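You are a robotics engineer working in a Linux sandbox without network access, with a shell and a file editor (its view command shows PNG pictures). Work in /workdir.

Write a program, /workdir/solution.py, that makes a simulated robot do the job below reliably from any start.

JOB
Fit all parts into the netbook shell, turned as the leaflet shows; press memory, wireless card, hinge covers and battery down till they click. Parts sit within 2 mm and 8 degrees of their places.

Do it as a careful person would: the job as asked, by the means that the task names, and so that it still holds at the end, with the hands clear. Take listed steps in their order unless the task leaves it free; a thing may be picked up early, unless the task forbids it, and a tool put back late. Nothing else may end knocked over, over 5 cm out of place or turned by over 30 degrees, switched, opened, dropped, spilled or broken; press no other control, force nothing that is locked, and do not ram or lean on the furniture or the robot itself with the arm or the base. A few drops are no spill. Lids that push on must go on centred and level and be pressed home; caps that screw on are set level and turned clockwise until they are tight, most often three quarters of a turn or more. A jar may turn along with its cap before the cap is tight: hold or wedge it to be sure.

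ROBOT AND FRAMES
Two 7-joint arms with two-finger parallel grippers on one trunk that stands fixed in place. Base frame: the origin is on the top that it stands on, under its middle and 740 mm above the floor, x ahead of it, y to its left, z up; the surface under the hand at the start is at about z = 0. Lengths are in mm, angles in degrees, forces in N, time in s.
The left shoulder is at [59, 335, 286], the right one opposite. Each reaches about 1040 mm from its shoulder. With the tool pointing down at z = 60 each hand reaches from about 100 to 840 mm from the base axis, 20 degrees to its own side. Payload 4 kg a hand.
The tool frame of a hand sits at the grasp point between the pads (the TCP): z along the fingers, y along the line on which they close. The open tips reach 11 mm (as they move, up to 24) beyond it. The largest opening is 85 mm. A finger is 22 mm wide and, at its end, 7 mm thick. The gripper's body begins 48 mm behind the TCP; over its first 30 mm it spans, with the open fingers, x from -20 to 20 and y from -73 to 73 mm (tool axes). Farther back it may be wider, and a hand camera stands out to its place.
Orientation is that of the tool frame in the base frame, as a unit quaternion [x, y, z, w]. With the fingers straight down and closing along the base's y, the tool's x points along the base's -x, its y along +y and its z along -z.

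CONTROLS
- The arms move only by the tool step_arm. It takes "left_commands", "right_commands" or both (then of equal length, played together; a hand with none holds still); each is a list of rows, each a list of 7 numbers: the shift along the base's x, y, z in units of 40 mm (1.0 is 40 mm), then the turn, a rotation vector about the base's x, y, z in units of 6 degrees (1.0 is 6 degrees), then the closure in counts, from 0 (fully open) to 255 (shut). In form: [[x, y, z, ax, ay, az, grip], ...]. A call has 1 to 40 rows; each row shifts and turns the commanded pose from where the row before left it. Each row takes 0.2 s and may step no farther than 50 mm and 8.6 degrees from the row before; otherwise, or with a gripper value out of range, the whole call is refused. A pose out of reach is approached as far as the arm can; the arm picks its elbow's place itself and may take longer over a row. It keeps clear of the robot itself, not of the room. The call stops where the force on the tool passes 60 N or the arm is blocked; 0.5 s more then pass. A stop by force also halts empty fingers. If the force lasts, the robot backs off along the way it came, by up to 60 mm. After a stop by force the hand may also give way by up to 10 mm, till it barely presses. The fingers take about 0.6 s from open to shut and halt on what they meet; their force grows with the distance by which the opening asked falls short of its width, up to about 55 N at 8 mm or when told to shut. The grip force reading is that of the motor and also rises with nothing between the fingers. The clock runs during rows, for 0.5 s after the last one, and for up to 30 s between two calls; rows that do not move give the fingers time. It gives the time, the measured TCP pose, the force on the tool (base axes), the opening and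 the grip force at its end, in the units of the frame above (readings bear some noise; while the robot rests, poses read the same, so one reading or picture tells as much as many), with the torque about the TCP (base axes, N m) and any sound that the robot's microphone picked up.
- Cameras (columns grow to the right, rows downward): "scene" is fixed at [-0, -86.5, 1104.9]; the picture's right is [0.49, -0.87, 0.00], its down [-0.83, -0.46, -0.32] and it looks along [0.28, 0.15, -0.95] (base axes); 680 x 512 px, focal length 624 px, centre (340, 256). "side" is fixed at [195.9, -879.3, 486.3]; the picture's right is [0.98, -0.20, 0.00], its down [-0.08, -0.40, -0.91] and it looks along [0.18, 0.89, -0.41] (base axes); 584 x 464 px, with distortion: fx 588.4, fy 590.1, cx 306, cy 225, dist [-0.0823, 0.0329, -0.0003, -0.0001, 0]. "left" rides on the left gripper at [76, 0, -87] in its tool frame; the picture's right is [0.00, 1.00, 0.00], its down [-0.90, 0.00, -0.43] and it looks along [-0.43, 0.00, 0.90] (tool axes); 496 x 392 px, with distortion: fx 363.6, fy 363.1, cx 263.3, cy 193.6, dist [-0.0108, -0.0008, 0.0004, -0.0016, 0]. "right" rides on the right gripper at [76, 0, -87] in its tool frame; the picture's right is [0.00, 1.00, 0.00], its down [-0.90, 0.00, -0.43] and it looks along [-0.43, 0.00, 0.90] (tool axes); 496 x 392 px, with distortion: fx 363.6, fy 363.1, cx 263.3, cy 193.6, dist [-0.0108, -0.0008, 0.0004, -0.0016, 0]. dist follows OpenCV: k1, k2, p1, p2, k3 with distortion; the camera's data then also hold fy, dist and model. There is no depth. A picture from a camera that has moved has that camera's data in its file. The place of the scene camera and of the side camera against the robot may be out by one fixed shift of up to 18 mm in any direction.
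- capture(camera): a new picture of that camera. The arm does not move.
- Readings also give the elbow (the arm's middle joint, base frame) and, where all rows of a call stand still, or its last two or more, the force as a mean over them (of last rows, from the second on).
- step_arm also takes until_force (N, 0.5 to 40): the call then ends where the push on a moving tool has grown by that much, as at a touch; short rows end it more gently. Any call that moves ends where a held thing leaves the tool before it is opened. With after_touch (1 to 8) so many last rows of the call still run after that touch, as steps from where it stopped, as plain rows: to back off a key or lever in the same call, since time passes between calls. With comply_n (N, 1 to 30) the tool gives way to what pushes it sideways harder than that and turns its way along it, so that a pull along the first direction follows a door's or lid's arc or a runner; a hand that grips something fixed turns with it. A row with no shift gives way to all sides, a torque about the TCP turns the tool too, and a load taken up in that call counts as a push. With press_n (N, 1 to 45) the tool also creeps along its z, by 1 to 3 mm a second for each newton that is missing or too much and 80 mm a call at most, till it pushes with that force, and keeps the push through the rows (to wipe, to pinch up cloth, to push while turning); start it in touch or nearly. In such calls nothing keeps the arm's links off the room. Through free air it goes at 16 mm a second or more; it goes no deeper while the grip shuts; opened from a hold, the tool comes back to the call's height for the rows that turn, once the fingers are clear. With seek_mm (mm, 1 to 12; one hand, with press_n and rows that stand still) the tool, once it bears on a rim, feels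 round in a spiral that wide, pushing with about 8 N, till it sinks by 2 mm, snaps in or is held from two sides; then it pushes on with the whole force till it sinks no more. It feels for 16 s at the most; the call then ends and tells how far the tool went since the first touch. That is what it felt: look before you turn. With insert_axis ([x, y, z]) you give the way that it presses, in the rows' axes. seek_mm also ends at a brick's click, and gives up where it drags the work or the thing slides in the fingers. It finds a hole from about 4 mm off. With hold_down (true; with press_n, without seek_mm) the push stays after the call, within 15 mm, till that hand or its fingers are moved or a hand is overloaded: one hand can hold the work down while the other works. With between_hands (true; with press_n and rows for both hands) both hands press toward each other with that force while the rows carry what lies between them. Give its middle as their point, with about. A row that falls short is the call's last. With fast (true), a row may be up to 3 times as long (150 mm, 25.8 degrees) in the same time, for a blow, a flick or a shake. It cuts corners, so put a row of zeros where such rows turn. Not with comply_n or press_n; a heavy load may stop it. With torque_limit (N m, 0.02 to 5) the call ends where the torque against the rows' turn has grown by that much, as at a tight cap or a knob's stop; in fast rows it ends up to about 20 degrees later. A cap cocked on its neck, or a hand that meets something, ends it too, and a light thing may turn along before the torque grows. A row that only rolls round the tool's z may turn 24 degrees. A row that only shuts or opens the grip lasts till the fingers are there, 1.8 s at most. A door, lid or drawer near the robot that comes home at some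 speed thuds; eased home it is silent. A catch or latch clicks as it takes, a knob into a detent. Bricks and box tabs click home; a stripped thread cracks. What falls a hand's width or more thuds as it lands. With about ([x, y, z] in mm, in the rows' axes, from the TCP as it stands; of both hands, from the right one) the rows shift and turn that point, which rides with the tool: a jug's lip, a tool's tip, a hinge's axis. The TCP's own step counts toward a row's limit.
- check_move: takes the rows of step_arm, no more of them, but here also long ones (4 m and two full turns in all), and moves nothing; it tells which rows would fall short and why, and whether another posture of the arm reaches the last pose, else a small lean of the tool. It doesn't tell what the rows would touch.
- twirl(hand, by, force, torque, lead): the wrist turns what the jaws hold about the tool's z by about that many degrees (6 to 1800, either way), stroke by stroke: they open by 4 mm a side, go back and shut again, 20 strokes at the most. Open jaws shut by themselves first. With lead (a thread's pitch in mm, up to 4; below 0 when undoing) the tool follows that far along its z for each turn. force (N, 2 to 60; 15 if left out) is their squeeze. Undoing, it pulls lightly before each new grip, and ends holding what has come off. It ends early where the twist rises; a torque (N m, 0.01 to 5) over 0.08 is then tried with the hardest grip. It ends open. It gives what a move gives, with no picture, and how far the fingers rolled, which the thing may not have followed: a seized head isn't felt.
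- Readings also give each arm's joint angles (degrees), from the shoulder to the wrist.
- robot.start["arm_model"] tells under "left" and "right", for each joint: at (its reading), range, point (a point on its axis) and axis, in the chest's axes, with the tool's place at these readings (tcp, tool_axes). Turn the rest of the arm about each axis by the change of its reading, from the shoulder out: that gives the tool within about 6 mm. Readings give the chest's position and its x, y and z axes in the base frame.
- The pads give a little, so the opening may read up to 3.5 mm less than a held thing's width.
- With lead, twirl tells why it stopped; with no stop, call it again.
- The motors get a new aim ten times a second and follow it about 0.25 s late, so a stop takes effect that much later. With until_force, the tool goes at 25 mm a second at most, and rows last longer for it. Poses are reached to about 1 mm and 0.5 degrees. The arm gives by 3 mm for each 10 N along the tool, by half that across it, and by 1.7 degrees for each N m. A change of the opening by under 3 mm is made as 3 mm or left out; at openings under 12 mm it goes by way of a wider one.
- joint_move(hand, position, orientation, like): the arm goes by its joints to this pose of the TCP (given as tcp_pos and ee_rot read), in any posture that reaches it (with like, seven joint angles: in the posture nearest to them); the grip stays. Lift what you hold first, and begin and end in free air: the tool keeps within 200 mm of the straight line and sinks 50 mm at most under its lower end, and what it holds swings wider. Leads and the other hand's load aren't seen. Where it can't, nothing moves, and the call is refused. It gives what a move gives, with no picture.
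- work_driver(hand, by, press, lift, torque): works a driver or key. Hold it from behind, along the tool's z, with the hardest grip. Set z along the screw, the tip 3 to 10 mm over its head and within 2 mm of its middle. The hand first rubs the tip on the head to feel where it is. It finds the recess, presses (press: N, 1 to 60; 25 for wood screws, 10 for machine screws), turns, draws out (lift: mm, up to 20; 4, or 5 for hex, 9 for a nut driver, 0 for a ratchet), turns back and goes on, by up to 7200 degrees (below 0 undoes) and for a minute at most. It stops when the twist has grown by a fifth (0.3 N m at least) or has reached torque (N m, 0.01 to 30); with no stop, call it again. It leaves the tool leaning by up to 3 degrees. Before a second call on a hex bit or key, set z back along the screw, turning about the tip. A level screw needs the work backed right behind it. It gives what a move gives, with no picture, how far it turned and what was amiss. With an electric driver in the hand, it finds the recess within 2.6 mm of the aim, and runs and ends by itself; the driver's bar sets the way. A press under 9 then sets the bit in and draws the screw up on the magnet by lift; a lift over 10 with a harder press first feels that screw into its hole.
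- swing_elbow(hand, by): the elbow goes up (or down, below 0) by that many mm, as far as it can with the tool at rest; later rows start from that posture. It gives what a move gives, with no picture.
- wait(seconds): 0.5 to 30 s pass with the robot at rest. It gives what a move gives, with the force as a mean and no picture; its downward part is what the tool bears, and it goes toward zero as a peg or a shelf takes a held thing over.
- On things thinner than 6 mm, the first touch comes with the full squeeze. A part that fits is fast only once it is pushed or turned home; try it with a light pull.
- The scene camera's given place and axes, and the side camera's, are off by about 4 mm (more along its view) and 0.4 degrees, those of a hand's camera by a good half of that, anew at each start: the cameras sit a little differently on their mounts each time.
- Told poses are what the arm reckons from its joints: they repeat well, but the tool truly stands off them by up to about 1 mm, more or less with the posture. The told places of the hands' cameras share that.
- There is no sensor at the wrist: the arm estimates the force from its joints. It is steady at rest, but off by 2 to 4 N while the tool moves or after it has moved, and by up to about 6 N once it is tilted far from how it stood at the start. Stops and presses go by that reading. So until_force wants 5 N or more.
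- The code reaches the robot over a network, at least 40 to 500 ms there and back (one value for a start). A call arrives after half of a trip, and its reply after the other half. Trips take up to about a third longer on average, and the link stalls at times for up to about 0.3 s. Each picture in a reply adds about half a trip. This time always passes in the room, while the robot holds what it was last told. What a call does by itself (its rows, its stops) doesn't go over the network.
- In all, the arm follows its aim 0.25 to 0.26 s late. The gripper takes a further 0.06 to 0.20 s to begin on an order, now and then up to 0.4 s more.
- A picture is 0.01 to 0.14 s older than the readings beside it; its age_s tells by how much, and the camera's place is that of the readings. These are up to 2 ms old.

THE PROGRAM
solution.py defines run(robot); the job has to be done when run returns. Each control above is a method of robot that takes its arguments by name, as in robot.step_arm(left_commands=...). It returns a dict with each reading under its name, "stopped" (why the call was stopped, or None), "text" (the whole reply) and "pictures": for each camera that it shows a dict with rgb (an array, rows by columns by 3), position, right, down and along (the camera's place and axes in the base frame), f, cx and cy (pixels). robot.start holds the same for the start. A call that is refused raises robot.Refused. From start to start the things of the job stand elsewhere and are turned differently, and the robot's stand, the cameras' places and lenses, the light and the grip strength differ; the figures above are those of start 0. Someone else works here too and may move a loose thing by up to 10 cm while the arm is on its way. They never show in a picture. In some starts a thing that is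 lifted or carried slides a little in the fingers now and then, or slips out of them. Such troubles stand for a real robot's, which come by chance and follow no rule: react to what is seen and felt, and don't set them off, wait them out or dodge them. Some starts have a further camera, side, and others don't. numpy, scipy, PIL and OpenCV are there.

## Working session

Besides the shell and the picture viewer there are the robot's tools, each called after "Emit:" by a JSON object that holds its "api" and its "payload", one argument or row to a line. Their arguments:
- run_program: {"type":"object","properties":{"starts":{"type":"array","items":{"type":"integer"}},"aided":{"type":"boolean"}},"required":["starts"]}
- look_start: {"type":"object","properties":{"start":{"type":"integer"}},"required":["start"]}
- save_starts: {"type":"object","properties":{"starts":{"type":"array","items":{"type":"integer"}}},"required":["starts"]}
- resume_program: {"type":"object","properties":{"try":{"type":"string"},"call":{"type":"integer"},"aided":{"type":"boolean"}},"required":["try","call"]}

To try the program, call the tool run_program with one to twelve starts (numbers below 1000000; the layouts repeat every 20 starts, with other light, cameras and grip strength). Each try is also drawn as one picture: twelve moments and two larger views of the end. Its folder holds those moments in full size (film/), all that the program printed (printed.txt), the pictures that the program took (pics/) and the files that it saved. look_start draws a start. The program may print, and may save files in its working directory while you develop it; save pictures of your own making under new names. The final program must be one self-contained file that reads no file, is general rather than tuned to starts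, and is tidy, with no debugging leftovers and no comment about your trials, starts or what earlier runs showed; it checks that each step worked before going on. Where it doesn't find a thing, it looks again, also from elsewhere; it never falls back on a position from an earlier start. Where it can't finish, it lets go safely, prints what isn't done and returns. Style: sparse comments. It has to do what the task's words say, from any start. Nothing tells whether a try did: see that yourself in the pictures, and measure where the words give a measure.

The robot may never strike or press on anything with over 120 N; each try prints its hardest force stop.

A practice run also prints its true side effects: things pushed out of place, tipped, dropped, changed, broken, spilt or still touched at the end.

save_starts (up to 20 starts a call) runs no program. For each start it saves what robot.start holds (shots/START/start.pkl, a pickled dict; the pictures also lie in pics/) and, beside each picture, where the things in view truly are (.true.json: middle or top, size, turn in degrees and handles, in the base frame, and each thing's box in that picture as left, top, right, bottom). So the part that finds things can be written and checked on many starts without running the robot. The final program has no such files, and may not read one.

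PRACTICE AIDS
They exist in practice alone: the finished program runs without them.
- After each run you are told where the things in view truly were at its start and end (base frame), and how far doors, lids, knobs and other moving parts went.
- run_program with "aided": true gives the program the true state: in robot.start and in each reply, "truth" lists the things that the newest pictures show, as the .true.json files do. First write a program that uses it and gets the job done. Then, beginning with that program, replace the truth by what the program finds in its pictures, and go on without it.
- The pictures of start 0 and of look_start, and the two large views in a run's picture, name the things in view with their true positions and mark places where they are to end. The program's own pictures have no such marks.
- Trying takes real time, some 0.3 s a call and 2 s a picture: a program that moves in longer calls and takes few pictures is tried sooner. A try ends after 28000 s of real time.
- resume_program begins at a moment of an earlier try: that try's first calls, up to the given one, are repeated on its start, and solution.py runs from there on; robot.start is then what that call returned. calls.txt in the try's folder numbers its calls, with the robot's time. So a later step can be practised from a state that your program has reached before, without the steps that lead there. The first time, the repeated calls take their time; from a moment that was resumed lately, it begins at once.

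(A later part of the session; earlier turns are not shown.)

```bash
cd /workdir && cat src/d_view.py src/f_bench.py src/g_arm.py
```

```text
# ---------------------------------------------------------------- pictures, and fitting a model's edges to them

MOUNT = frame(turn([0, -25.51, 0]) @ rz(90), (75.75, 0, -86.9))


class View:
    """A hand camera's picture, with the pose of its tool and the opening of its fingers."""

    def __init__(self, picture, mount=MOUNT, width=85.0):
        self.rgb = np.ascontiguousarray(picture['rgb'][..., :3])
        self.image = cv2.GaussianBlur(self.rgb.astype(np.float32), (0, 0), 0.6)
        self.f = np.array([picture['f'], picture.get('fy', picture['f'])], float)
        self.c = np.array([picture['cx'], picture['cy']], float)
        self.dist = np.array(picture.get('dist', [0] * 5), float)
        axes = np.array([picture['right'], picture['down'], picture['along']], float).T
        self.tool = frame(Rotation.from_matrix(axes).as_matrix(), picture['position']) @ inv(MOUNT)
        self.camera = self.tool @ mount
        self.width = width
        self.size = np.array(self.rgb.shape[1::-1])

    def pixels(self, q):
        """Where points that are given in the camera's frame appear."""
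        z = np.maximum(q[..., 2], 1.0)
        x, y = np.clip(q[..., 0] / z, -2, 2), np.clip(q[..., 1] / z, -2, 2)
        k1, k2, p1, p2, k3 = self.dist
        r = np.minimum(x * x + y * y, 1.5)
        return np.stack([x * k + 2 * p1 * x * y + p2 * (r + 2 * x * x),
                         y * k + p1 * (r + 2 * y * y) + 2 * p2 * x * y], -1) * self.f + self.c

    def project(self, points):
        return self.pixels(apply(inv(self.camera), points))

    def inside(self, uv, margin=3):
        return ((uv >= margin) & (uv <= self.size - 1 - margin)).all(-1)


def sample(image, uv):
    uv = uv.astype(np.float32)
    return cv2.remap(image, uv[..., 0], uv[..., 1], cv2.INTER_LINEAR, borderMode=cv2.BORDER_REPLICATE)


class Outline:
    """The edges of a model that a view should show, and how strongly the picture has an edge across each."""

    STEP = 0.5

    def __init__(self, view, model, T, reach, screens=(), most=500):
        self.view, self.model = view, model
        to_camera = inv(view.camera) @ T
        eye = inv(to_camera)[:3, 3]
        rays = model.edge_points - eye
        q = apply(to_camera, model.edge_points)
        front = (np.einsum('nsk,nk->ns', model.sides, rays) < 0).any(1)
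        i = np.flatnonzero(front & view.inside(view.pixels(q)) & (q[:, 2] > 30))
        i = i[np.linalg.norm(np.cross(unit(rays[i]), model.edge_ways[i]), axis=1) > 0.3]
        far = np.linalg.norm(rays[i], axis=1)
        across = unit(np.cross(rays[i], model.edge_ways[i])) * (far / view.f[0])[:, None]
        d, stuff, normal = model.cast(eye, unit(np.vstack([rays[i] - 0.3 * across, rays[i] + 0.3 * across])))
        d, stuff, normal = d.reshape(2, -1), stuff.reshape(2, -1), normal.reshape(2, -1, 3)
        crease = (stuff[0] == stuff[1]) & (stuff[0] >= 0) & ((normal[0] * normal[1]).sum(1) < 0.8)
        keep = (np.abs(d - far).min(0) < 1.2) & (d.min(0) > far - 1.5) & ((stuff[0] != stuff[1]) | crease)
        for other, place, berth in screens:
            A = inv(place) @ T
            for side in (-2.0, 2.0):
                k = np.flatnonzero(keep)
                aside = unit(rays[i[k]] + side * across[k]) @ A[:3, :3].T
                keep[k] = other.cast(apply(A, eye), aside)[0] > far[k] + berth
        k = np.flatnonzero(keep)
        if len(k) > most:
            k = k[np.linspace(0, len(k) - 1, most).astype(int)]
        self.index, self.stuff, self.crease = i[k], stuff[:, k], crease[k]
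        self.points = model.edge_points[self.index]
        self.uv = view.pixels(q[self.index])
        ahead = view.pixels(apply(to_camera, self.points + 0.5 * model.edge_ways[self.index]))
        along = unit(ahead - self.uv)
        self.normal = np.c_[-along[:, 1], along[:, 0]]
        beside = view.pixels(apply(to_camera, self.points + across[k])) - self.uv
        self.normal *= np.sign((beside * self.normal).sum(1))[:, None]
        self.offsets = np.arange(-reach - 1, reach + 1.01, self.STEP)
        if len(k):
            self.measure(along)

    def measure(self, along):
        s = np.r_[self.offsets[0] - self.STEP, self.offsets, self.offsets[-1] + self.STEP]
        line = self.uv[:, None] + s[None, :, None] * self.normal[:, None]
        colour = sum(sample(self.view.image, line + t * along[:, None]) for t in (-1.2, 0, 1.2)) / 3
        slope = (colour[:, 2:] - colour[:, :-2]) / (2 * self.STEP)
        self.slope = np.linalg.norm(slope, axis=2) / math.sqrt(3)
        table = np.array(list(COLOURS.values()), float)
        known = ~np.isin(self.stuff, [-1, STUFFS.index('metal'), STUFFS.index('hole')]).any(0) & ~self.crease
        expected = unit(table[self.stuff[1]] - table[self.stuff[0]])
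        signed = np.maximum(np.einsum('nsk,nk->ns', slope, expected), 0) / math.sqrt(3)
        self.slope[known] = signed[known]
        g = self.slope
        peak = (g[:, 1:-1] > g[:, :-2]) & (g[:, 1:-1] >= g[:, 2:]) & (g[:, 1:-1] > 1.2)
        bend = np.minimum(g[:, :-2] - 2 * g[:, 1:-1] + g[:, 2:], -1e-6)
        self.spots = self.offsets[1:-1] + np.clip((g[:, :-2] - g[:, 2:]) / (2 * bend), -0.5, 0.5) * self.STEP
        self.strength = peak * g[:, 1:-1] ** 2 / (g[:, 1:-1] ** 2 + 7.0 ** 2)

    def match(self, T, spread):
        """Per edge point: how far off the best picture edge lies (px), its weight, and its change with a twist."""
        to_camera = inv(self.view.camera) @ T
        q = apply(to_camera, self.points)
        now = ((self.view.pixels(q) - self.uv) * self.normal).sum(1)
        off = self.spots - now[:, None]
        merit = self.strength / (1 + (off / spread) ** 2) ** 2
        best = merit.argmax(1)
        rows = np.arange(len(best))
        n = self.normal * self.view.f / q[:, 2:]
        g = np.c_[n, -(n * q[:, :2]).sum(1) / q[:, 2]] @ to_camera[:3, :3]
        weight = merit[rows, best] * np.where(self.crease, 0.5, 1.0)
        return off[rows, best], weight, np.c_[g, np.radians(np.cross(self.points, g))]


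class Fit:
    def __init__(self, pose, info, score, count):
        self.pose, self.info, self.score, self.count = pose, info, score, count


def fit_edges(model, T, views, spreads=(4, 2, 1), slack=(5, 5, 5, 10, 10, 10), screens=None, prior=None):
    """Refines pose T. slack is how far (mm, degrees; the model's axes) the pose is expected to lie from prior."""
    prior = T if prior is None else prior
    stiffness = np.diag(1 / np.square(slack)) if np.ndim(slack) == 1 else slack
    info, score, count = np.zeros((6, 6)), 0.0, 0
    for spread in spreads:
        outlines = [Outline(v, model, T, round(2 * spread + 1), screens(v) if screens else ()) for v in views]
        outlines = [o for o in outlines if len(o.points)]
        if not outlines:
            return Fit(T, np.zeros((6, 6)), 0.0, 0)
        for width in spread * np.array([1.5, 1.2, 1.0, 0.8, 0.7]):
            info, pull = np.zeros((6, 6)), np.zeros(6)
            for outline in outlines:
                off, weight, J = outline.match(T, width)
                weight = weight * min(1.0, 120 / len(weight)) / max(width, 1.0) ** 2
                info += J.T @ (J * weight[:, None])
                pull += J.T @ (off * weight)
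            T = nudged(T, np.linalg.solve(info + stiffness, pull + stiffness @ twist_between(T, prior)))
        weights = np.concatenate([o.match(T, 1.2)[1] for o in outlines])
        worth = np.concatenate([np.where(o.crease, 0.5, 1.0) for o in outlines])
        score, count = weights.sum() / worth.sum(), len(weights)
    return Fit(T, info, score, count)


def stiffness_in(T, point, slack):
    """For a thing at T in some frame: the stiffness that lets point (in that frame) stray by slack along its axes."""
    R, c = T[:3, :3], apply(inv(T), point)
    A = np.block([[R, R @ np.radians(np.cross(np.eye(3), c)).T], [np.zeros((3, 3)), R]])
    return A.T @ np.diag(1 / np.square(slack)) @ A

# ---------------------------------------------------------------- what stands on the bench

class Thing:
    def __init__(self, kind, pose):
        self.kind, self.pose = kind, pose
        self.seat = None

    @property
    def middle(self):
        return apply(self.pose, self.kind.model.middle)

    def cloud(self):
        return apply(self.pose, self.kind.model.seen_from_above(self.pose))


class Seat:
    """A part's place: on which thing, where in its frame, and how high the walls or pegs round it stand."""

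    def __init__(self, kind, on, x, y, z, rim):
        self.kind, self.on, self.place, self.rim = kind, on, flat(x, y, z), rim
        self.thing = None
        self.done = False

    def poses(self):
        turns = self.kind.turns or 24
        poses = [self.on.thing.pose @ self.place @ flat(0, 0, 0, 360 * k / turns) for k in range(turns)]
        return poses + [T @ self.kind.flip for T in poses if self.kind.flips]

    def nearest(self, T):
        """The pose in this seat that is turned most like T."""
        best = max(self.poses(), key=lambda S: np.trace(S[:3, :3].T @ T[:3, :3]))
        return best if self.kind.turns else best @ flat(0, 0, 0, yaw_of(inv(best) @ T))


def leaflet_seats(shell):
    """The places in the order in which the leaflet fills them."""
    board = Seat(BOARD, shell, -53, -8, 5.5, 6.5)
    hinges = [Seat(HINGE, shell, x, 62, FLOOR, 8) for x in (-114, 114)]
    return [Seat(SPEAKER, shell, -114, -71, FLOOR, 3.5), Seat(SPEAKER, shell, 114, -71, FLOOR, 3.5),
            Seat(READER, shell, -50, -72, FLOOR, 3.5), Seat(DRIVE, shell, 55, -64, FLOOR, 3.5),
            Seat(PORT, shell, 102, -24, 5.5, 6.5), Seat(INLET, shell, 117, 20, FLOOR, 3.5),
            Seat(BUFFER, shell, 19, -64, FLOOR, 10), Seat(BUFFER, shell, 91, -64, FLOOR, 10),
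            board,
            Seat(COIN, board, -32, -24, 3.3, 1.7), Seat(WIRELESS, board, 46, 22, 4, 2.5), Seat(MEMORY, board, 24, -24, 4, 2.5),
            Seat(FAN, shell, 52, 9, FLOOR, 3.5), Seat(SINK, board, -22, 17, 3.2, 8.3),
            *hinges, *[Seat(COVER, hinge, 0, 0, 2, 15.5) for hinge in hinges],
            Seat(BATTERY, shell, 0, 63, FLOOR, 3.5)]


class Bench:
    """The known things, and a map of how high anything else may stand."""

    CELL = 5.0
    CORNER = np.array([-500.0, -1200.0])
    SHAPE = (360, 480)

    def __init__(self, posts):
        self.things = []
        self.table = 0.0
        self.grid = self.CORNER + self.CELL * (np.moveaxis(np.indices(self.SHAPE), 0, -1) + 0.5)
        self.posts = np.zeros(self.SHAPE)
        for middle, radius, height in posts:
            self.posts[np.linalg.norm(self.grid - middle[:2], axis=-1) < radius] = height
        self.hull = self.posts.copy()

    def cells(self, points):
        ij = np.clip((points[..., :2] - self.CORNER) // self.CELL, 0, np.array(self.SHAPE) - 1).astype(int)
        return ij[..., 0], ij[..., 1]

    def heights(self, without=None):
        heights = np.maximum(self.hull, self.table)
        for thing in self.things:
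            if thing is not without:
                points = thing.cloud()
                np.maximum.at(heights, self.cells(points), points[:, 2])
        return ndimage.grey_dilation(heights, 3)

    def headroom(self, heights, poses, points):
        """How far these points of the hand stay above everything, in the worst of these poses."""
        poses = np.array(poses)
        p = points @ poses[:, :3, :3].transpose(0, 2, 1) + poses[:, None, :3, 3]
        return (p[..., 2] - heights[self.cells(p)]).min()

    def cloud(self, middle, reach, without=None):
        """Points on everything near middle, the table included."""
        steps = np.arange(-reach, reach, 3.0)
        ground = np.stack(np.meshgrid(middle[0] + steps, middle[1] + steps, [0.0]), -1).reshape(-1, 3)
        ground[:, 2] = np.maximum(self.hull[self.cells(ground)], self.table)
        points = np.vstack([ground] + [t.cloud() for t in self.things if t is not without
                                       and norm(t.middle - middle) < 1.5 * reach + t.kind.model.radius])
        return points[(np.abs(points[:, :2] - middle[:2]) < reach).all(1)]

# ---------------------------------------------------------------- the arms

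CRUISE = 44.0


def tool_turn(yaw, pitch=0.0):
    """Fingers down, turned by yaw; pitch leans the tool so that its camera looks more nearly straight down."""
    return rz(yaw) @ turn([0, pitch, 0]) @ DOWN


def yaw_and_lean(T):
    R = T[:3, :3] @ DOWN
    yaw = yaw_of(R)
    return yaw, turn_of(rz(-yaw) @ R)


def lean_of(T):
    return 180 - tilt_of(T)


def backed(T, distance):
    return shifted(T, -distance * T[:3, 2])


class Arm:
    """Moves one arm. goal is the commanded pose, pose the measured one."""

    def __init__(self, robot, side):
        self.robot, self.side = robot, side
        chain = robot.start['arm_model'][side]
        chest = frame(np.array(robot.start['chest axes']).T, robot.start['chest position'])
        joints = apply(chest, chain['point'])
        self.shoulder = joints[1]
        self.upper, self.fore = norm(joints[3] - joints[1]), norm(joints[5] - joints[3])
        self.wrist = norm(apply(chest, chain['tcp']) - joints[5])
        self.outward = 1 if side == 'left' else -1
        self.mount = MOUNT
        self.counts = 0
        self.offset = np.zeros(3)
        self.heard = ''
        self.read(robot.start)
        self.goal = self.pose

    def read(self, reply):
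        R = Rotation.from_quat(reply[self.side + '_ee_rot']).as_matrix()
        self.pose = frame(R, reply[self.side + '_tcp_pos'] + self.offset)
        self.force = np.array(reply[self.side + '_force'], float)
        self.width = float(reply[self.side + '_grip_width'])
        self.joints = np.array(reply[self.side + '_joint angles'], float)
        self.elbow = np.array(reply[self.side + '_elbow'], float)
        self.heard += reply.get('text', '')

    def posture(self, T):
        """With the elbow up: the span from shoulder to wrist, its bearing, the wrist's bend and the last joint's winding."""
        v = T[:3, 3] - self.wrist * T[:3, 2] - self.shoulder
        span, bearing = norm(v), math.atan2(v[1], v[0])
        d = min(max(span, 150.0), self.upper + self.fore - 1)
        slope = math.asin(v[2] / span) - math.acos((self.fore ** 2 + d ** 2 - self.upper ** 2) / (2 * self.fore * d))
        cb, sb, cs, ss = math.cos(bearing), math.sin(bearing), math.cos(slope), math.sin(slope)
        M = np.array([[-ss * cb, -ss * sb, cs], [sb, -cb, 0], [cs * cb, cs * sb, ss]]) @ T[:3, :3]
        bend, aside = tilt_of(M), wrap(math.degrees(math.atan2(M[1, 2], M[0, 2])), 180)
        return span, math.degrees(bearing), bend, wrap(aside * min(1.0, bend / 30) - yaw_of(M))

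    def strain(self, T):
        """0 for a comfortable pose, infinite for one out of reach."""
        span, bearing, bend, winding = self.posture(T)
        if not 245 < span < self.upper + self.fore - 12 or bend > 113 or abs(winding) > 163 or abs(bearing) > 140:
            return math.inf
        return (max(0, span - 640) + max(0, 330 - span) + max(0, abs(winding) - 120) + 2 * max(0, 20 - bend)) / 30

    def path(self, A, B, winding, step):
        """Poses from A to B, swinging round the shoulder and turning the way that the last joint allows."""
        (yaw_a, lean_a), (yaw_b, lean_b) = yaw_and_lean(A), yaw_and_lean(B)
        (_, bearing_a, _, begin), (_, bearing_b, _, end) = self.posture(A), self.posture(B)
        begin = winding + wrap(begin - winding)
        if abs(wrap(yaw_b - yaw_a)) < 15 and abs(wrap(end - begin)) < 25:
            end = begin + wrap(end - begin)
        change = end - begin + bearing_b - bearing_a
        change += wrap(yaw_b - yaw_a - change)
        a, b = A[:3, 3], B[:3, 3]
        za, zb = (complex(*(p - self.shoulder)[:2]) for p in (a, b))
        sweep = np.angle(zb) - np.angle(za)
        length = norm(b - a) if abs(sweep) < 0.3 else norm([sweep * max(abs(za), abs(zb)), abs(zb) - abs(za), (b - a)[2]])
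        n = max(1, math.ceil(length / step), math.ceil((abs(change) + norm(lean_b - lean_a)) / 8))
        poses = []
        for s in np.arange(1, n + 1) / n:
            p = a + s * (b - a)
            if abs(sweep) >= 0.3:
                z = (abs(za) + s * (abs(zb) - abs(za))) * np.exp(1j * (np.angle(za) + s * sweep))
                p[:2] = self.shoulder[:2] + [z.real, z.imag]
            poses.append(frame(rz(yaw_a + s * change) @ turn(lean_a + s * (lean_b - lean_a)) @ DOWN, p))
        return poses, end

    def legs(self, stops, step=45.0):
        legs, last, winding = [], self.goal, -self.joints[6] * self.outward
        for stop in stops:
            leg, winding = self.path(last, stop, winding, step)
            legs.append(leg)
            last = stop
        return legs

    def rows(self, poses):
        return [[float(x) for x in np.r_[(B[:3, 3] - A[:3, 3]) / 40, turn_of(B[:3, :3] @ A[:3, :3].T) / 6]] + [self.counts]
                for A, B in zip([self.goal] + poses, poses)]

    def can(self, stops):
        """Asks the robot whether it could go through these poses."""
        legs = self.legs(stops)
        for stride in (2, 3, 5, 8, 12):
            poses = [T for leg in legs for T in leg[::-stride][::-1]]
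            if len(poses) <= 40:
                break
        try:
            reply = self.robot.check_move(**{self.side + '_commands': self.rows(poses)})
        except self.robot.Refused:
            return False
        return 'fall short' not in reply['text']

    def send(self, rows, **options):
        reply = self.robot.step_arm(**{self.side + '_commands': rows}, **options)
        self.read(reply)
        return reply['stopped']

    def still(self, n):
        return [[0.0] * 6 + [self.counts]] * n

    def move(self, *stops, rest=1, step=45.0, **options):
        """Goes through these poses, halting briefly at each; tells whether nothing stopped it."""
        poses = [T for leg in self.legs(stops, step) for T in leg + leg[-1:] * (len(leg) > 1)]
        rows = self.rows(poses) + self.still(rest)
        for k in range(0, len(rows), 40):
            if self.send(rows[k:k + 40], **options):
                self.goal = self.pose
                return False
        self.goal = stops[-1]
        return True

    def command_for(self, T):
        """The command that brings the tool to T, if it stands off its command as it does now."""
        return frame(T[:3, :3] @ self.pose[:3, :3].T @ self.goal[:3, :3], T[:3, 3] + self.goal[:3, 3] - self.pose[:3, 3])

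    def home_in(self, T):
        """Comes to T always from the same side, so that the joints' friction leaves the same error each time."""
        T = self.command_for(T)
        above = backed(T, 5)
        return self.move(nudged(above, [1.2, 1.2, 0, 0, 0, 0.8]), above, backed(T, 2), T)

    def open_to(self, width):
        self.counts = int(np.clip(round((85.2 - width) * 3), 0, 255))

    def jaws(self, width):
        self.open_to(width)
        self.send(self.still(1))
        self.send(self.still(1))

    def raise_elbow(self):
        way = unit(self.pose[:3, 3] - self.wrist * self.pose[:3, 2] - self.shoulder)
        out = self.elbow - self.shoulder
        out -= (out @ way) * way
        top = unit(UP - way[2] * way)
        if unit(out) @ top < 0.9 and norm(out) * top[2] - out[2] > 8:
            self.read(self.robot.swing_elbow(hand=self.side, by=float(norm(out) * top[2] - out[2])))

    def look(self):
        view = View(self.robot.capture(camera=self.side)['pictures'][self.side], self.mount, self.width)
        self.offset = self.offset + view.tool[:3, 3] - self.pose[:3, 3]
        self.pose = view.tool
        return view


class Hand(Arm):
    """An arm that knows the bench and what it holds; hold is the held thing's pose in the tool's frame."""

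    def __init__(self, robot, side):
        super().__init__(robot, side)
        self.bench = None
        self.held, self.hold = None, None
        self.parked = False

    def low_points(self):
        points = [fingers(round(w)).cloud for w in {self.width, max(0.0, 85.2 - self.counts / 3)}]
        if self.held:
            points.append(apply(self.hold, self.held.kind.model.edge_points[::3]))
        return np.vstack(points)

    def lifted(self, T, height=CRUISE):
        return raised(T, max(0.0, self.bench.table + height - apply(T, self.low_points())[:, 2].min()))

    def routes(self, B):
        """Ways to B as lists of stops, each with the legs on which the fingers have to be clear of everything."""
        A = self.goal
        yield [B], [0]
        bearings = [self.posture(T)[1] for T in (A, B)]
        hubs = [self.shoulder + rz(bearing)[:, 0] * radius
                for radius in (400, 310, 500) for bearing in (np.mean(bearings), *bearings, -30 * self.outward)]
        for height in (CRUISE, 110, 200, 330):
            a, b = self.lifted(A, height), self.lifted(B, height)
            yield [a, b, B], [1]
            for hub in hubs:
                c, d = (frame(T[:3, :3], [hub[0], hub[1], T[2, 3]]) for T in (a, b))
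                yield [a, c, d, b, B], [1, 2, 3]

    def travel(self, B):
        """Goes to B by a way that is clear of the room and in the arm's reach; tells whether it got there."""
        heights, low = self.bench.heights(self.held), self.low_points()
        leeway = min(4.0, self.bench.headroom(heights, [self.goal, B], WRIST.cloud) - 1)
        refusals = 0
        for stops, open_legs in self.routes(B):
            legs = self.legs(stops, 20.0)
            if (self.bench.headroom(heights, sum(legs, []), WRIST.cloud) < leeway
                    or self.bench.headroom(heights, sum((legs[k] for k in open_legs), []), low) < 4):
                continue
            stops = [T for T, last in zip(stops, [self.goal] + stops) if np.abs(T - last).max() > 1e-3] or [B]
            if self.can(stops):
                self.parked = False
                if not self.move(*stops):
                    return False
                self.raise_elbow()
                if norm(self.pose[:3, 3] - B[:3, 3]) > 2.5:
                    self.goal = self.pose
                return norm(self.pose[:3, 3] - B[:3, 3]) < 8
            refusals += 1
            if refusals == 5:
                break
        return False

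    def viewpoints(self, point, distance, seen, side):
        """Poses that show point, best first: easy to reach, unlike the views seen, and from this side if one is given."""
        options, now = [], self.posture(self.goal)[3]
        for yaw, pitch, far in itertools.product(range(0, 360, 20), (-14, 0, 20, 38), (1.0, 1.35, 1.9)):
            R = tool_turn(yaw, pitch)
            way = R @ self.mount[:3, 2]
            T = frame(R, point - far * distance * way - R @ self.mount[:3, 3])
            cost = self.strain(T) + 6 * (far - 1) + abs(pitch) / 60 + abs(self.posture(T)[3] - now) / 120
            for view in seen:
                cost += 5 * max(0.0, 1 - norm(way - unit(point - view.camera[:3, 3])) / 0.62)
            if side is not None:
                cost += 10 * (1 - abs(way @ side))
            if cost < math.inf:
                options.append((cost, T, far * distance))
        heights, low = self.bench.heights(), self.low_points()
        for _, T, far in sorted(options, key=lambda option: option[0]):
            sight = apply(self.mount, np.outer(np.arange(20, far - 50, 8), UP))
            if self.bench.headroom(heights, [T], np.vstack([WRIST.cloud, low, sight])) > 8:
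                yield T

    def glance(self, point, distance, seen=(), side=None):
        """A picture of point, or None if this hand can't get one."""
        self.open_to(85)
        for T in itertools.islice(self.viewpoints(point, distance, seen, side), 0, 12, 2):
            if self.travel(T):
                return self.look()
        return None

    def park(self, shell):
        """Out of the other arm's way, and not toward the wall behind the shell."""
        if self.parked:
            return
        self.open_to(85)
        spots = []
        for bearing in self.outward * np.array([65, 85, 105, 45]):
            T = frame(tool_turn(bearing + 180), self.shoulder * [1, 1, 0] + rz(bearing) @ [400, 0, 345])
            spots.append((max(230.0, (inv(shell) @ T)[1, 3]), T))
        self.parked = any(self.travel(T) for _, T in sorted(spots, key=lambda spot: spot[0]))
```

```bash
cd /workdir && cat src/h_plan.py src/j_job.py body.py spy.py dev.py
```

```text
# ---------------------------------------------------------------- choosing a grasp and a place to set down

RELEASE = 1.7


class Grasp:
    """The tool turned by R on a grip, and shifted across it by offset; tips is where they first reach the faces."""

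    def __init__(self, kind, grip, R, face, offset):
        self.R, self.width = R, grip.size[1]
        self.x, z = (face @ R[:, ::2] - [offset, 0]).T
        self.x, z = self.x[np.abs(self.x) <= 11], z[np.abs(self.x) <= 11]
        self.usable = len(z) > 0 and abs(self.x.mean()) < 6.5
        if self.usable:
            self.z = z - z.min() + 0.25
            self.tips = frame(R, grip.middle + R @ [offset, 0, z.min() - 0.25])
            self.deepest = min(10.0, self.z.max() + (1.3 if self.z.max() < 1.8 else 0.0))
            self.balance = apply(inv(self.tips), kind.model.middle)[0]
            self.base = grip.cost

    def cost(self, depth):
        held = self.z <= depth
        bite = 2 * (depth - self.z[held].mean()) if held.any() else 0.0
        if bite < 0.9:
            return math.inf
        x = self.x[held]
        return (self.base + 7 / bite + 0.06 * abs(x.mean() - self.balance) + 0.08 * abs(x.mean())
                + 0.04 * max(0.0, 14 - np.ptp(x)))

    def tool(self, depth):
        return backed(self.tips, tip_reach(self.width) - depth)


@functools.lru_cache(maxsize=None)
def grasps_of(kind):
    """Lists of grasps, one list for each way of turning the tool."""
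    families = []
    for grip in kind.grips:
        up = UP if abs(grip.axis[2]) < 0.5 else np.array([0.0, 1.0, 0.0])
        u, v = (np.linspace(0.25 - s / 2, s / 2 - 0.25, max(2, round(s / step))) for s, step in zip(grip.size[::2], (1, 0.5)))
        face = (u[:, None, None] * np.cross(grip.axis, up) + v[:, None] * up).reshape(-1, 3)
        for y, pitch in itertools.product((grip.axis, -grip.axis), np.arange(32) * 11.25):
            z = turn(pitch * y) @ -up
            families.append((np.c_[np.cross(y, z), y, z], grip, face))
    return families


def room(cloud, tips, width, spare, margin, inner):
    """How much further the fingers, opened by spare a side, could go in before they met the cloud."""
    q = (cloud - tips[:3, 3]) @ tips[:3, :3]
    x, y = np.abs(q[:, 0]), np.abs(q[:, 1]) - width / 2
    beyond = y - spare - 7 - margin
    lift = np.where((beyond > 0) | (x > 11 + margin), 13 + np.maximum(beyond, 0) / 0.64, 0)
    return (q[:, 2] + lift)[(y > inner) & (beyond < 23) & (x < 13 + margin)].min(initial=99.0)


class Plan:
    """Take the thing with hand, the tool at grasp in its frame, and bring it to target; seat is None on a detour."""

    def __init__(self, cost, hand, family, grasp, width, spare, target, seat):
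        self.cost, self.hand, self.family, self.grasp = cost, hand, family, grasp
        self.width, self.spare, self.target, self.seat = width, spare, target, seat


class Planner:
    OFFSETS = (0, 2, -2, 4, -4, 6, -6, 9, -9, 12, -12, 14.5, -14.5)

    def __init__(self, bench, hands, thing, banned):
        self.bench, self.hands, self.thing, self.banned = bench, hands, thing, banned
        self.kind = thing.kind
        self.heights = bench.heights(thing)
        self.around = bench.cloud(thing.middle, self.kind.model.radius + 42, thing)
        self.own = thing.cloud()
        self.families = grasps_of(self.kind)
        self.picks = functools.lru_cache(maxsize=None)(self.picks)
        self.strains = {}

    def rough_tool(self, family, pose):
        R, grip, _ = self.families[family]
        return pose @ backed(frame(R, grip.middle), tip_reach(grip.size[1]))

    def strain(self, hand, T):
        key = hand.side, (T.round(2) + 0.0).tobytes()
        if key not in self.strains:
            self.strains[key] = max(hand.strain(T), hand.strain(backed(T, 30))) + (1.0 if hand.parked else 0.0)
        return self.strains[key]

    def clear(self, T):
        return self.bench.headroom(self.heights, [T, backed(T, 30), raised(T, 30)], WRIST.cloud) > 4

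    def picks(self, family):
        """For one way of turning the tool: each grasp with the depth that the fingers reach, their spare and its cost."""
        R, grip, face = self.families[family]
        found = []
        for offset in self.OFFSETS:
            grasp = Grasp(self.kind, grip, R, face, offset)
            if not grasp.usable:
                continue
            tips = self.thing.pose @ grasp.tips
            for spare, margin, cost in ((4.0, 1.5, 0.0), (2.5, 1.0, 0.7), (1.7, 0.5, 1.6)):
                depth = min(grasp.deepest, room(self.around, tips, grasp.width, spare, margin, -margin) - 0.4,
                            room(self.own, tips, grasp.width, spare, margin, 0.5) - 0.4)
                if grasp.cost(depth) < math.inf:
                    found.append((grasp, depth, spare, cost))
                if depth == grasp.deepest:
                    break
        return found

    def best_grasp(self, family, target, cloud, drop):
        """The cheapest grasp of a family that has room both where the thing lies and at target."""
        best, there = None, {}
        for grasp, depth, spare, cost in self.picks(family):
            if grasp not in there:
                there[grasp] = room(cloud, target @ grasp.tips, grasp.width, RELEASE, 0.6, -0.6) - 0.5
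            depth = min(depth, max(there[grasp], min(2.0, there[grasp] + drop)))
            cost += grasp.cost(depth) + 2 * max(0.0, depth - there[grasp])
            if cost < (best[0] if best else math.inf):
                best = cost, grasp.tool(depth), grasp.width, spare
        if best and self.clear(self.thing.pose @ best[1]) and self.clear(target @ best[1]):
            return best
        return None

    def choose(self, options, cloud_at, seat):
        best = None
        for cost, hand, family, target in sorted(options, key=lambda option: option[0])[:400]:
            if best and cost + 0.7 >= best.cost:
                break
            found = self.best_grasp(family, target, cloud_at(target), 1.2 if seat else 0.0)
            if found and (not best or cost + found[0] < best.cost):
                best = Plan(cost + found[0], hand, family, *found[1:], target, seat)
        return best

    def takes(self, most_lean):
        """Each hand and family with which the thing is in reach where it lies, and the cost of that."""
        for family in range(len(self.families)):
            T = self.rough_tool(family, self.thing.pose)
            if lean_of(T) < most_lean and abs(T[2, 1]) < 0.62:
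                for hand in self.hands:
                    if (hand.side, family) not in self.banned and self.strain(hand, T) < math.inf:
                        yield hand, family, self.strain(hand, T) + lean_of(T) / 15 + self.families[family][1].cost

    def straight(self, seat):
        """The best plan that takes the thing right to its seat, or None."""
        options, targets = [], seat.poses()
        for hand, family, cost in self.takes(42):
            winding = hand.posture(self.rough_tool(family, self.thing.pose))[3]
            for target in targets:
                if (target[2, :3] @ self.families[family][0][:, 2]) < -0.92:
                    T = self.rough_tool(family, target)
                    more = self.strain(hand, T) + lean_of(T) / 7
                    if more < math.inf:
                        options.append((cost + more + abs(hand.posture(T)[3] - winding) / 200, hand, family, target))
        cloud = self.bench.cloud(apply(targets[0], self.kind.model.middle), self.kind.model.radius + 42, self.thing)
        return self.choose(options, lambda target: cloud, seat)

    def outcome(self, family):
        """The cost and the tool's pitch with which the thing is best set down in this grasp, upright if it can be."""
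        options = [(math.inf, 0.0)]
        for pitch in np.arange(-3, 5) * 11.25:
            rest, fall = self.kind.resting(self.families[family][0] @ tool_turn(0, pitch)[2])
            if fall < (24 if rest[2] > 0.9 else 13):
                options.append((25 * (1 - rest[2]) + abs(pitch) / 15 + fall / 5, pitch))
        return min(options)

    def detour(self, seat):
        """The best plan that sets the thing down in a free spot, from where it is easier to fit; or None."""
        spots = {hand: free_spots(self.bench, self.heights, self.hands, hand, self.thing, seat) for hand in self.hands}
        takes = []
        for hand, family, cost in self.takes(52):
            more, pitch = self.outcome(family)
            if more < math.inf and spots[hand]:
                takes.append((cost + more + spots[hand][0][0], hand, family, pitch, cost + more))
        options = []
        takes = (take for take in sorted(takes, key=lambda take: take[0])
                 if any(self.clear(self.thing.pose @ pick[0].tool(pick[1])) for pick in self.picks(take[2])[:2]))
        for _, hand, family, pitch, cost in itertools.islice(takes, 12):
            for (more, spot), yaw in itertools.product(spots[hand], range(0, 360, 30)):
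                target = lying(self.kind, tool_turn(yaw, pitch) @ self.families[family][0].T, spot)
                more += self.strain(hand, self.rough_tool(family, target)) + 2 * norm(turn_of(
                    seat.nearest(target)[:3, :3] @ target[:3, :3].T)) / 180
                if more < math.inf:
                    options.append((cost + more, hand, family, target))
        cloud = functools.lru_cache(maxsize=None)(
            lambda x, y: self.bench.cloud(np.array([x, y, 0]), self.kind.model.radius + 42, self.thing))
        return self.choose(options, lambda target: cloud(*apply(target, self.kind.model.middle)[:2].round()), None)


def lying(kind, R, spot):
    """The pose turned by R in which the middle is over spot and the lowest corner level with it."""
    p = spot - R @ kind.model.middle
    p[2] = spot[2] - (kind.model.corners @ R[2]).min()
    return frame(R, p)


def free_spots(bench, heights, hands, hand, thing, seat):
    """A few flat, free spots that hand reaches, each with a cost that is low where the way on to the seat is easy."""
    def strain(arm, p):
        span = np.linalg.norm(p + UP * (arm.wrist + 25) - arm.shoulder, axis=-1)
        return (np.maximum(0, span - 560) + np.maximum(0, 380 - span)) / 50 + np.where((span > 700) | (span < 270), 50, 0)

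    levels = bench.table + np.array([MAT_THICKNESS, 0.0])
    free = np.array([ndimage.distance_transform_edt(np.abs(heights - level) < 1) for level in levels]) * bench.CELL
    p = np.dstack([bench.grid, levels[free.argmax(0)]])
    goal, need = seat.poses()[0][:3, 3], thing.kind.model.radius + 12
    cost = (strain(hand, p) + np.min([strain(arm, p) + strain(arm, goal) for arm in hands], 0) + free.argmax(0)
            + np.maximum(0, need + 70 - free.max(0)) / 30 + np.linalg.norm(p - goal, axis=-1) / 300)
    cost[(free.max(0) < need) | (np.linalg.norm(p - thing.middle, axis=-1) < 30)] = math.inf
    spots = []
    while len(spots) < 4 and cost.min() < 50:
        ij = np.unravel_index(cost.argmin(), cost.shape)
        spots.append((cost[ij], p[ij]))
        cost[np.linalg.norm(p - p[ij], axis=-1) < 70] = math.inf
    return spots

# ---------------------------------------------------------------- the job

class Job:
    def __init__(self, robot):
        self.robot = robot
        self.hands = [Hand(robot, side) for side in ('left', 'right')]
        self.bench = Bench([(hand.shoulder, 55, 360) for hand in self.hands] + [(np.zeros(3), 48, 900)])
        for hand in self.hands:
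            hand.bench = self.bench
        self.shell = Seat(SHELL, None, 0, 0, 0, 0)
        self.seats = leaflet_seats(self.shell)

    def use(self, hand):
        for other in self.hands:
            if other is not hand:
                other.park(self.shell.thing.pose)
        return hand

    def glance(self, point, distance, seen=(), side=None, goal=None):
        """A picture of point by the hand that has it easiest, and would go on to goal most easily."""
        def effort(hand):
            spans = [norm(p + UP * hand.wrist - hand.shoulder) for p in (point, goal) if p is not None]
            return sum(max(0, span - 640) + max(0, 330 - span) for span in spans) + 60 * hand.parked

        for hand in sorted(self.hands, key=effort):
            if next(hand.viewpoints(point, distance, seen, side), None) is not None:
                view = self.use(hand).glance(point, distance, seen, side)
                if view:
                    return view
        return None

    def screens(self, thing):
        """What may hide thing's edges, each with the distance behind an edge within which it spoils that edge."""
        below = [self.shell.thing] + ([thing.seat.on.thing] if thing.seat and thing.seat.on else [])

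        def listed(view):
            found = [(fingers(round(view.width)), view.tool, 1.0)]
            eye = view.camera[:3, 3]
            for other in self.bench.things:
                a, b = thing.middle - eye, other.middle - eye
                if (other is not thing and other.kind.name != 'mat' and norm(unit(a) - unit(b))
                        < thing.kind.model.radius / norm(a) + other.kind.model.radius / norm(b)):
                    found.append((other.kind.model, other.pose, -0.5 if other in below else 2.0))
            return found
        return listed

    def refit(self, thing, views, spreads, slack, pose=None):
        pose = thing.pose if pose is None else pose
        return fit_edges(thing.kind.model, pose, views, spreads, slack, self.screens(thing))

    def put(self, thing, pose):
        """Notes a new pose, for thing and for all that is seated on it."""
        change = pose @ inv(thing.pose)
        thing.pose = pose
        for other in self.bench.things:
            if other.seat and other.seat.on and other.seat.on.thing is thing:
                self.put(other, change @ other.pose)

    def track(self, seat, views, coarse=False):
        """Refits the shell, and what bears seat; tells whether they are where they were thought to be."""
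        shell = self.shell.thing
        fit = self.refit(shell, views, (6, 3, 1.5, 1) if coarse else (2, 1), (4, 4, 0.4, 0.1, 0.1, 2))
        note('shell', fit, shell.pose)
        if fit.score < 0.35:
            return False
        self.put(shell, fit.pose)
        if seat.on is not self.shell:
            base = seat.on.thing
            fit = self.refit(base, views, (2, 1), (0.4, 0.4, 0.2, 0.2, 0.2, 20 / base.kind.model.radius))
            note('base', fit, base.pose)
            self.put(base, fit.pose)
        return True

    def take(self, thing, plan):
        """Picks thing up. Returns 'held', or 'barred' if the arm can't do this plan, or 'lost'."""
        hand = self.use(plan.hand)
        hand.open_to(plan.width + 2 * plan.spare)
        tool, end = thing.pose @ plan.grasp, plan.target @ plan.grasp
        before = hand.lifted(backed(tool, 30), thing.middle[2] + 22)
        if not hand.travel(before) or not hand.can([backed(tool, 15), tool, raised(tool, 30), raised(end, 30), end]):
< truncated lines 296-314 >
...ol[2, 3]) > 0.35:
            hand.move(hand.command_for(tool), step=3, until_force=8)
        note('at grasp', twist_between(tool, hand.pose))
        hand.jaws(plan.width - 6)
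        hold = inv(hand.pose) @ thing.pose
        if not -4.5 < hand.width - plan.width < 1.5:
            hand.jaws(plan.width + 2 * plan.spare)
            hand.move(backed(hand.goal, 30), step=15)
            return 'lost'
        planned = inv(plan.grasp)
        hold[:3, :3] = turn_onto(hold[:3, :3] @ planned[1, :3], [0, 1, 0]) @ hold[:3, :3]
        middle = apply(plan.grasp, [0, 0, tip_reach(plan.width)])
        hold[:3, 3] = apply(inv(hand.pose) @ thing.pose, middle) * [1, 0, 1] - hold[:3, :3] @ middle
        hand.held, hand.hold = thing, hold
        thing.seat = None
        up = hand.lifted(hand.goal)
        hand.move(raised(hand.goal, 6), up, step=12)
        return 'held'

    def in_hand(self, hand, view, coarse=False):
        """Refits the held thing's pose in the fingers; returns the fit's score."""
        thing = hand.held
        slack = stiffness_in(hand.hold, [0, 0, tip_reach(hand.width)], (2, 0.3, 0.5, 0.7, 2, 0.7))
        thing.pose = view.tool @ hand.hold
        fit = self.refit(thing, [view], (5, 2.5, 1.2, 1) if coarse else (2, 1), slack)
        note('in hand', fit, thing.pose)
        thing.pose, hand.hold = fit.pose, inv(view.tool) @ fit.pose
        return fit.score

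    def let_go(self, hand, width):
        thing = hand.held
        hand.move(frame(hand.goal[:3, :3], [*hand.goal[:2, 3], hand.pose[2, 3] - 0.3]), rest=0)
        thing.pose = hand.pose @ hand.hold
        hand.jaws(width + 2 * RELEASE)
        hand.held = None
        away = backed(hand.goal, 14)
        hand.move(away, hand.lifted(away), step=12)

    def set_down(self, hand, plan):
        kind = hand.held.kind
        end = plan.target @ inv(hand.hold)
        hand.travel(hand.lifted(end))
        hand.move(raised(end, 5), step=15)
        hand.move(hand.command_for(raised(end, -1.5)), step=2, until_force=7)
        self.let_go(hand, plan.width)

    def insert(self, hand, plan):
        seat, thing = plan.seat, hand.held

        def end():
            return seat.nearest(plan.target if seat.kind.turns else thing.pose) @ inv(hand.hold)

        thing.pose = plan.target
        if not hand.travel(hand.lifted(end())):
            return False
        tag('carry')
        view = hand.look()
        self.in_hand(hand, view, True)
        self.track(seat, [view], True)
        hover = seat.rim + 1.5
        hand.move(hand.command_for(raised(end(), hover + 6)), hand.command_for(raised(end(), hover)), step=12)
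        for attempt in range(3):
            for _ in range(5):
                tag('hover')
                view = hand.look()
                self.in_hand(hand, view)
                self.track(seat, [view])
                corners = apply(hand.hold, thing.kind.model.corners)
                off = apply(hand.pose, corners) - apply(raised(end(), hover), corners)
                note('off', off.mean(0), np.abs(off).max(0))
                if np.linalg.norm(off[:, :2], axis=1).max() < 0.35:
                    break
                hand.home_in(raised(end(), hover))
            hand.move(hand.command_for(raised(end(), -1.5)), step=2, until_force=9)
            short = hand.pose[2, 3] - end()[2, 3]
            note('down', hand.pose[:3, 3] - end()[:3, 3], hand.force)
            tag('down'); view = hand.look(); keep = hand.hold; self.in_hand(hand, view); hand.hold = keep
            if short < 1.5:
                break
            if attempt < 2:
                hand.move(raised(hand.goal, hover - short + 7), raised(hand.goal, hover - short + 1), step=6)
        self.let_go(hand, plan.width)
        thing.seat = seat
        seat.thing = thing
        return True

    def press(self, hand, seat):
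        thing = seat.thing
        top = apply(thing.pose, [0, 0, thing.kind.model.high[2]])
        R = min((tool_turn(yaw_of(thing.pose) + k) for k in (0, 180)), key=lambda R: norm(turn_of(R @ hand.goal[:3, :3].T)))
        tool = frame(R, top + UP * tip_reach(0))
        hand.open_to(0)
        hand.travel(hand.lifted(tool))
        hand.move(raised(tool, 5), step=12)
        hand.move(hand.command_for(raised(tool, 0.5)), step=3)
        hand.heard = ''
        for k in range(9):
            hand.move(raised(hand.goal, -2), rest=2)
            note('press', hand.pose[2, 3] - tool[2, 3], hand.force)
            if 'click' in hand.heard:
                break
        hand.move(raised(hand.goal, 12), hand.lifted(raised(hand.goal, 12)), step=12)

    def check(self, seat):
        thing = seat.thing
        tag('check')
        views = [self.glance(thing.middle, 150 + thing.kind.model.radius)]
        views.append(self.glance(thing.middle, 150 + thing.kind.model.radius, views))
        self.track(seat, views, True)
        place = seat.nearest(thing.pose)
        fit = self.refit(thing, views, (4, 2, 1), (2, 2, 2, 3, 3, 3), place)
        note('CHECK ' + thing.kind.name, fit, place)
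        thing.pose = fit.pose

    def fill(self, seat):
        banned = set()
        for attempt in range(6):
            goal = seat.poses()[0][:3, 3]
            thing = min((t for t in self.bench.things if t.kind is seat.kind and not t.seat), key=lambda t: norm(t.middle - goal))
            self.inspect(thing, goal)
            for _ in range(6):
                planner = Planner(self.bench, self.hands, thing, banned)
                plan = planner.straight(seat) or planner.detour(seat)
                note('PLAN', thing.kind.name, plan and (plan.hand.side, round(plan.cost, 1), plan.width, plan.spare, 'seat' if plan.seat else plan.target[:3, 3], plan.grasp[:3, 3], lean_of(thing.pose @ plan.grasp), lean_of(plan.target @ plan.grasp)))
                if not plan:
                    return
                result = self.take(thing, plan)
                note('take', result)
                if result != 'barred':
                    break
                banned.add((plan.hand.side, plan.family))
            if result != 'held':
                continue
            if not plan.seat:
                self.set_down(plan.hand, plan)
                continue
            self.insert(plan.hand, plan)
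            self.check(seat)
            if seat.kind.clicks:
                self.press(plan.hand, seat)
                self.check(seat)
            return
import traceback
NAMES={'green main board':BOARD,'coin cell':COIN,'copper heat sink':SINK,'flat fan':FAN,'port board':PORT,'flash drive':DRIVE,'card reader':READER,'charging inlet':INLET,'netbook speaker':SPEAKER,'drive buffer':BUFFER,'lid hinge':HINGE,'blue memory module':MEMORY,'wireless card':WIRELESS,'hinge cover':COVER}
def centred(kind,R,c): return frame(R,np.array(c,float)-R@kind.model.middle)
class Aided(Job):
    def inspect(self,thing,goal):
        tag('inspect');d=150+thing.kind.model.radius
        self.views=[self.glance(thing.middle,d,goal=goal)];self.views.append(self.glance(thing.middle,d,self.views,goal=goal))
        seeds=[thing.pose]
        if getattr(thing,'tilt',0)>3: seeds=[centred(thing.kind,turn(thing.tilt*rz(a)[:,0])@thing.pose[:3,:3],thing.middle) for a in range(0,360,30)]
        if thing.kind in(COVER,): seeds=[centred(thing.kind,rz(a)@thing.pose[:3,:3],thing.middle) for a in range(0,180,20)]
        thing.tilt=0
        fit=max((self.refit(thing,self.views,(6,3,1.5,1),(3,3,3,6,6,6),T) for T in seeds),key=lambda f:f.score)
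        note('inspect '+thing.kind.name,fit,thing.pose);thing.pose=fit.pose
def run(robot):
    global SPY
    SPY=robot=Spy(robot)
    try:
        j=Aided(robot);b=j.bench
        for h,m in zip(j.hands,MOUNTS):h.mount=np.array(m)
        S=flat(352.8,.3,8,-90);j.shell.thing=Thing(SHELL,S);b.things=[j.shell.thing,Thing(mat_kind(700,310),flat(331.5,-5,0,-90))]
        for t in robot.start['truth']:
            k=NAMES[t['name']];th=Thing(k,centred(k,rz(t['yaw']),t['centre']));th.tilt=t['tilt'];b.things.append(th)
        b.things+=[Thing(COVER,flat(115.4,122.2,0,0)),Thing(COVER,flat(137.5,-294.8,0,0)),Thing(BATTERY,flat(193.1,45,8,-99.4))]
        q=apply(inv(S),np.dstack([b.grid,b.hull]))
        b.hull=np.maximum(b.hull,np.where((abs(q[...,0]-15)<215)&(q[...,1]>170),np.minimum(280,(q[...,1]-168)*2),0))
        b.hull=np.maximum(b.hull,np.where((q[...,0]>440)|(q[...,1]>300),200,0))
        b.hull=np.maximum(b.hull,np.where(b.grid[...,0]<20,2,0))
        for t in b.things:
            if getattr(t,'tilt',0)>3: j.inspect(t,None)
        for seat in j.seats:
            note('=====',seat.kind.name);j.fill(seat)
    except Exception: note(traceback.format_exc());print('EXC')
    finally: robot.save()
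MOUNTS=[[[-0.0014140547558910662, -0.9038006532861135, -0.4279513752387547, 72.96990796915746], [0.9999987191162393, -0.0009571416706293211, -0.0012828272304134735, -0.285054201954014], [0.0007498099946568117, -0.42795264107073394, 0.9038008490732653, -85.67966928570748], [0.0, 0.0, 0.0, 1.0]], [[-0.0009802959595649943, -0.9020371315375542, -0.43165733209032026, 76.98124914707361], [0.9999994916467073, -0.0009861625610902418, -0.0002102135343174174, -1.2504635226776561], [-0.0002360638866214639, -0.4316573187273725, 0.9020376397151822, -88.53632083068295], [0.0, 0.0, 0.0, 1.0]]]

import pickle, time
class Spy:
    """dev only: logs calls and keeps pictures"""
    def __init__(s, robot):
        s.r = robot; s.start = robot.start; s.Refused = robot.Refused; s.shots = []; s.n = 0; s.tag = ''; s.last = robot.start
        s.log = open('log.txt', 'w'); s.t0 = time.time()
    def note(s, *a):
        with np.printoptions(precision=2, suppress=True, linewidth=250): print(*a, file=s.log, flush=True)
    def save(s): pickle.dump(s.shots, open('shots.pkl', 'wb'))
    def __getattr__(s, name):
        def call(**kw):
            s.n += 1
            try: r = getattr(s.r, name)(**kw)
            except s.Refused as e:
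                s.note('  #%d %s REFUSED %s' % (s.n, name, e)); raise
            if name == 'capture':
                h = kw['camera']; c = dict(r['pictures'][h]); c['jpg'] = None
                c.update(tag=s.tag, hand=h, n=s.n, truth=r.get('truth'), width=s.last.get(h + '_grip_width'))
                s.shots.append(c); s.note('  #%d pic %d %s %s' % (s.n, len(s.shots) - 1, h, s.tag))
            elif name == 'check_move': s.note('  #%d check' % s.n, r['text'].replace('\n', ' | ')[:400])
            else:
                s.last = r; h = kw.get('hand') or ('left' if 'left_commands' in kw else 'right')
                extra = [l for l in r['text'].split('\n') if not l.startswith(('left_', 'right_', 'chest', 't:', 'left joints', 'right joints'))]
                rows = kw.get(h + '_commands', [])
                s.note('  #%d t%.0f %s %s' % (s.n, r['t'], name[:4], h[0]), len(rows), 'g%s' % (rows[-1][6] if rows else ''), r[h + '_tcp_pos'], 'F', r[h + '_force'], 'w', r[h + '_grip_width'], r[h + '_finger_force'],
                       'q', [round(q) for q in r[h + '_joint angles']], {k: v for k, v in kw.items() if 'commands' not in k} or '', extra or '')
            return r
        return call
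SPY = None
def note(*a):
    if SPY is None: return
    a = list(a)
    if len(a) == 3 and isinstance(a[1], Fit): a = [a[0], 's%.2f n%d' % (a[1].score, a[1].count), twist_between(a[2], a[1].pose)]
    SPY.note(*a)
def tag(t):
    if SPY: SPY.tag = t
import sys,glob,pickle,json,time
sys.path.insert(0,'/workdir')
from geo import tile,ortho,proj,tri,onz
for f in sorted(glob.glob('/workdir/src/*.py')):
    exec(compile(open(f).read(),f,'exec'))
np.set_printoptions(precision=2,suppress=True,linewidth=170)
def load(run,start='*'): return pickle.load(open(glob.glob(f'/workdir/runs/{run:03d}_start{start}')[0]+'/shots.pkl','rb'))
def draw(view,items,scale=3,crop=None,screens=None,rot=True):
    im=cv2.resize(view.rgb[:,:,::-1],None,fx=scale,fy=scale,interpolation=cv2.INTER_CUBIC);pts=[]
    for model,T in items:
        o=Outline(view,model,T,3,screens(view) if screens else (),most=3000)
        if not len(o.points): continue
        off,w,J=o.match(T,1.2);pts.append(o.uv)
        for uv,ww in zip(o.uv,w/np.where(o.crease,.5,1)):
            p=((uv+.5)*scale-.5)*8
            cv2.circle(im,(int(p[0]),int(p[1])),8,(0,255,0) if ww>.4 else (255,0,255),-1,cv2.LINE_AA,3)
    if crop and pts:
        p=np.vstack(pts);c=(p.min(0)+p.max(0))/2*scale;r=max((p.max(0)-p.min(0)).max()*scale*.62,20)
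        f=crop/2/r;im=cv2.warpAffine(im,np.array([[f,0,crop/2-f*c[0]],[0,f,crop/2-f*c[1]]]),(crop,crop),flags=cv2.INTER_LINEAR)
    elif crop: im=cv2.resize(im,(crop,crop))
    return cv2.rotate(im,cv2.ROTATE_180) if rot else im
def shape_fit(build,par,free,obs,spreads=(3,2,1.2,.8,.8),sig=None,screens=None,pprior=3.0,verbose=True):
    """obs: list of [view,T]; each view gets its own pose with prior sig about its T."""
    par=dict(par);p0=dict(par);Ts=[T for v,T in obs];sig=np.diag(1/np.square(sig if sig is not None else [.7,.7,.7,.15,.15,.15]))
    V=lambda p:np.vstack([s.points for s in build(p)])
    for sp in spreads:
        m=Model(build(par),1.5);v0=V(par);D=np.stack([(V({**par,k:par[k]+.01})-v0)/.01 for k in free],-1)
        outs=[Outline(v,m,T,round(2*sp+1),screens(v) if screens else (),most=1500) for (v,_),T in zip(obs,Ts)]
        n=len(free);dp=np.zeros(n)
        for it in range(3):
            N=n+6*len(obs);H=np.zeros((N,N));b=np.zeros(N);H[:n,:n]+=np.eye(n)/pprior**2;b[:n]-=(dp+np.array([par[k]-p0[k] for k in free]))/pprior**2;res=[]
            for j,o in enumerate(outs):
                s=slice(n+6*j,n+6*j+6);H[s,s]+=sig;b[s]+=sig@twist_between(Ts[j],obs[j][1])
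                if not len(o.points): continue
                e=m.ends[o.index];a=m.share[o.index][:,:,None];dP=D[e[:,0]]*(1-a)+D[e[:,1]]*a
                o.points=m.edge_points[o.index]+dP@dp
                off,w,J=o.match(Ts[j],sp);Jp=np.einsum('nk,nkp->np',J[:,:3],dP);res.append(off[w>.3]);w=w/sp**2
                A=np.c_[Jp,J];idx=np.r_[:n,n+6*j:n+6*j+6];H[np.ix_(idx,idx)]+=A.T@(A*w[:,None]);b[idx]+=A.T@(off*w)
            x=np.linalg.solve(H,b);dp+=x[:n];Ts=[nudged(T,x[n+6*j:n+6*j+6]) for j,T in enumerate(Ts)]
        for k,d in zip(free,dp):par[k]+=d
    sd=np.sqrt(np.diag(np.linalg.inv(H)))[:n]
    if verbose:print('rms %.2f'%np.concatenate(res).std(),' '.join('%s=%.2f(%.2f)'%(k,par[k],s) for k,s in zip(free,sd)))
    return par,Ts
def handeye(views,Ts,mount=None,kin=(.4,.4,.4,.06,.06,.06)):
    """views with fitted object poses Ts -> mount, object pose"""
    from scipy.optimize import least_squares
    CO=[inv(v.camera)@T for v,T in zip(views,Ts)]
    def f(x):
        X=nudged(MOUNT,x[:6]);O=nudged(Ts[0],x[6:])
        return np.r_[np.concatenate([twist_between(v.tool,O@inv(c)@inv(X))/kin for v,c in zip(views,CO)]),x[:6]/[3,3,3,.3,.3,.3]]
    r=least_squares(f,np.zeros(12),loss='soft_l1');x=r.x
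    return nudged(MOUNT,x[:6]),nudged(Ts[0],x[6:]),(r.fun[:-6].reshape(-1,6)*kin)
```

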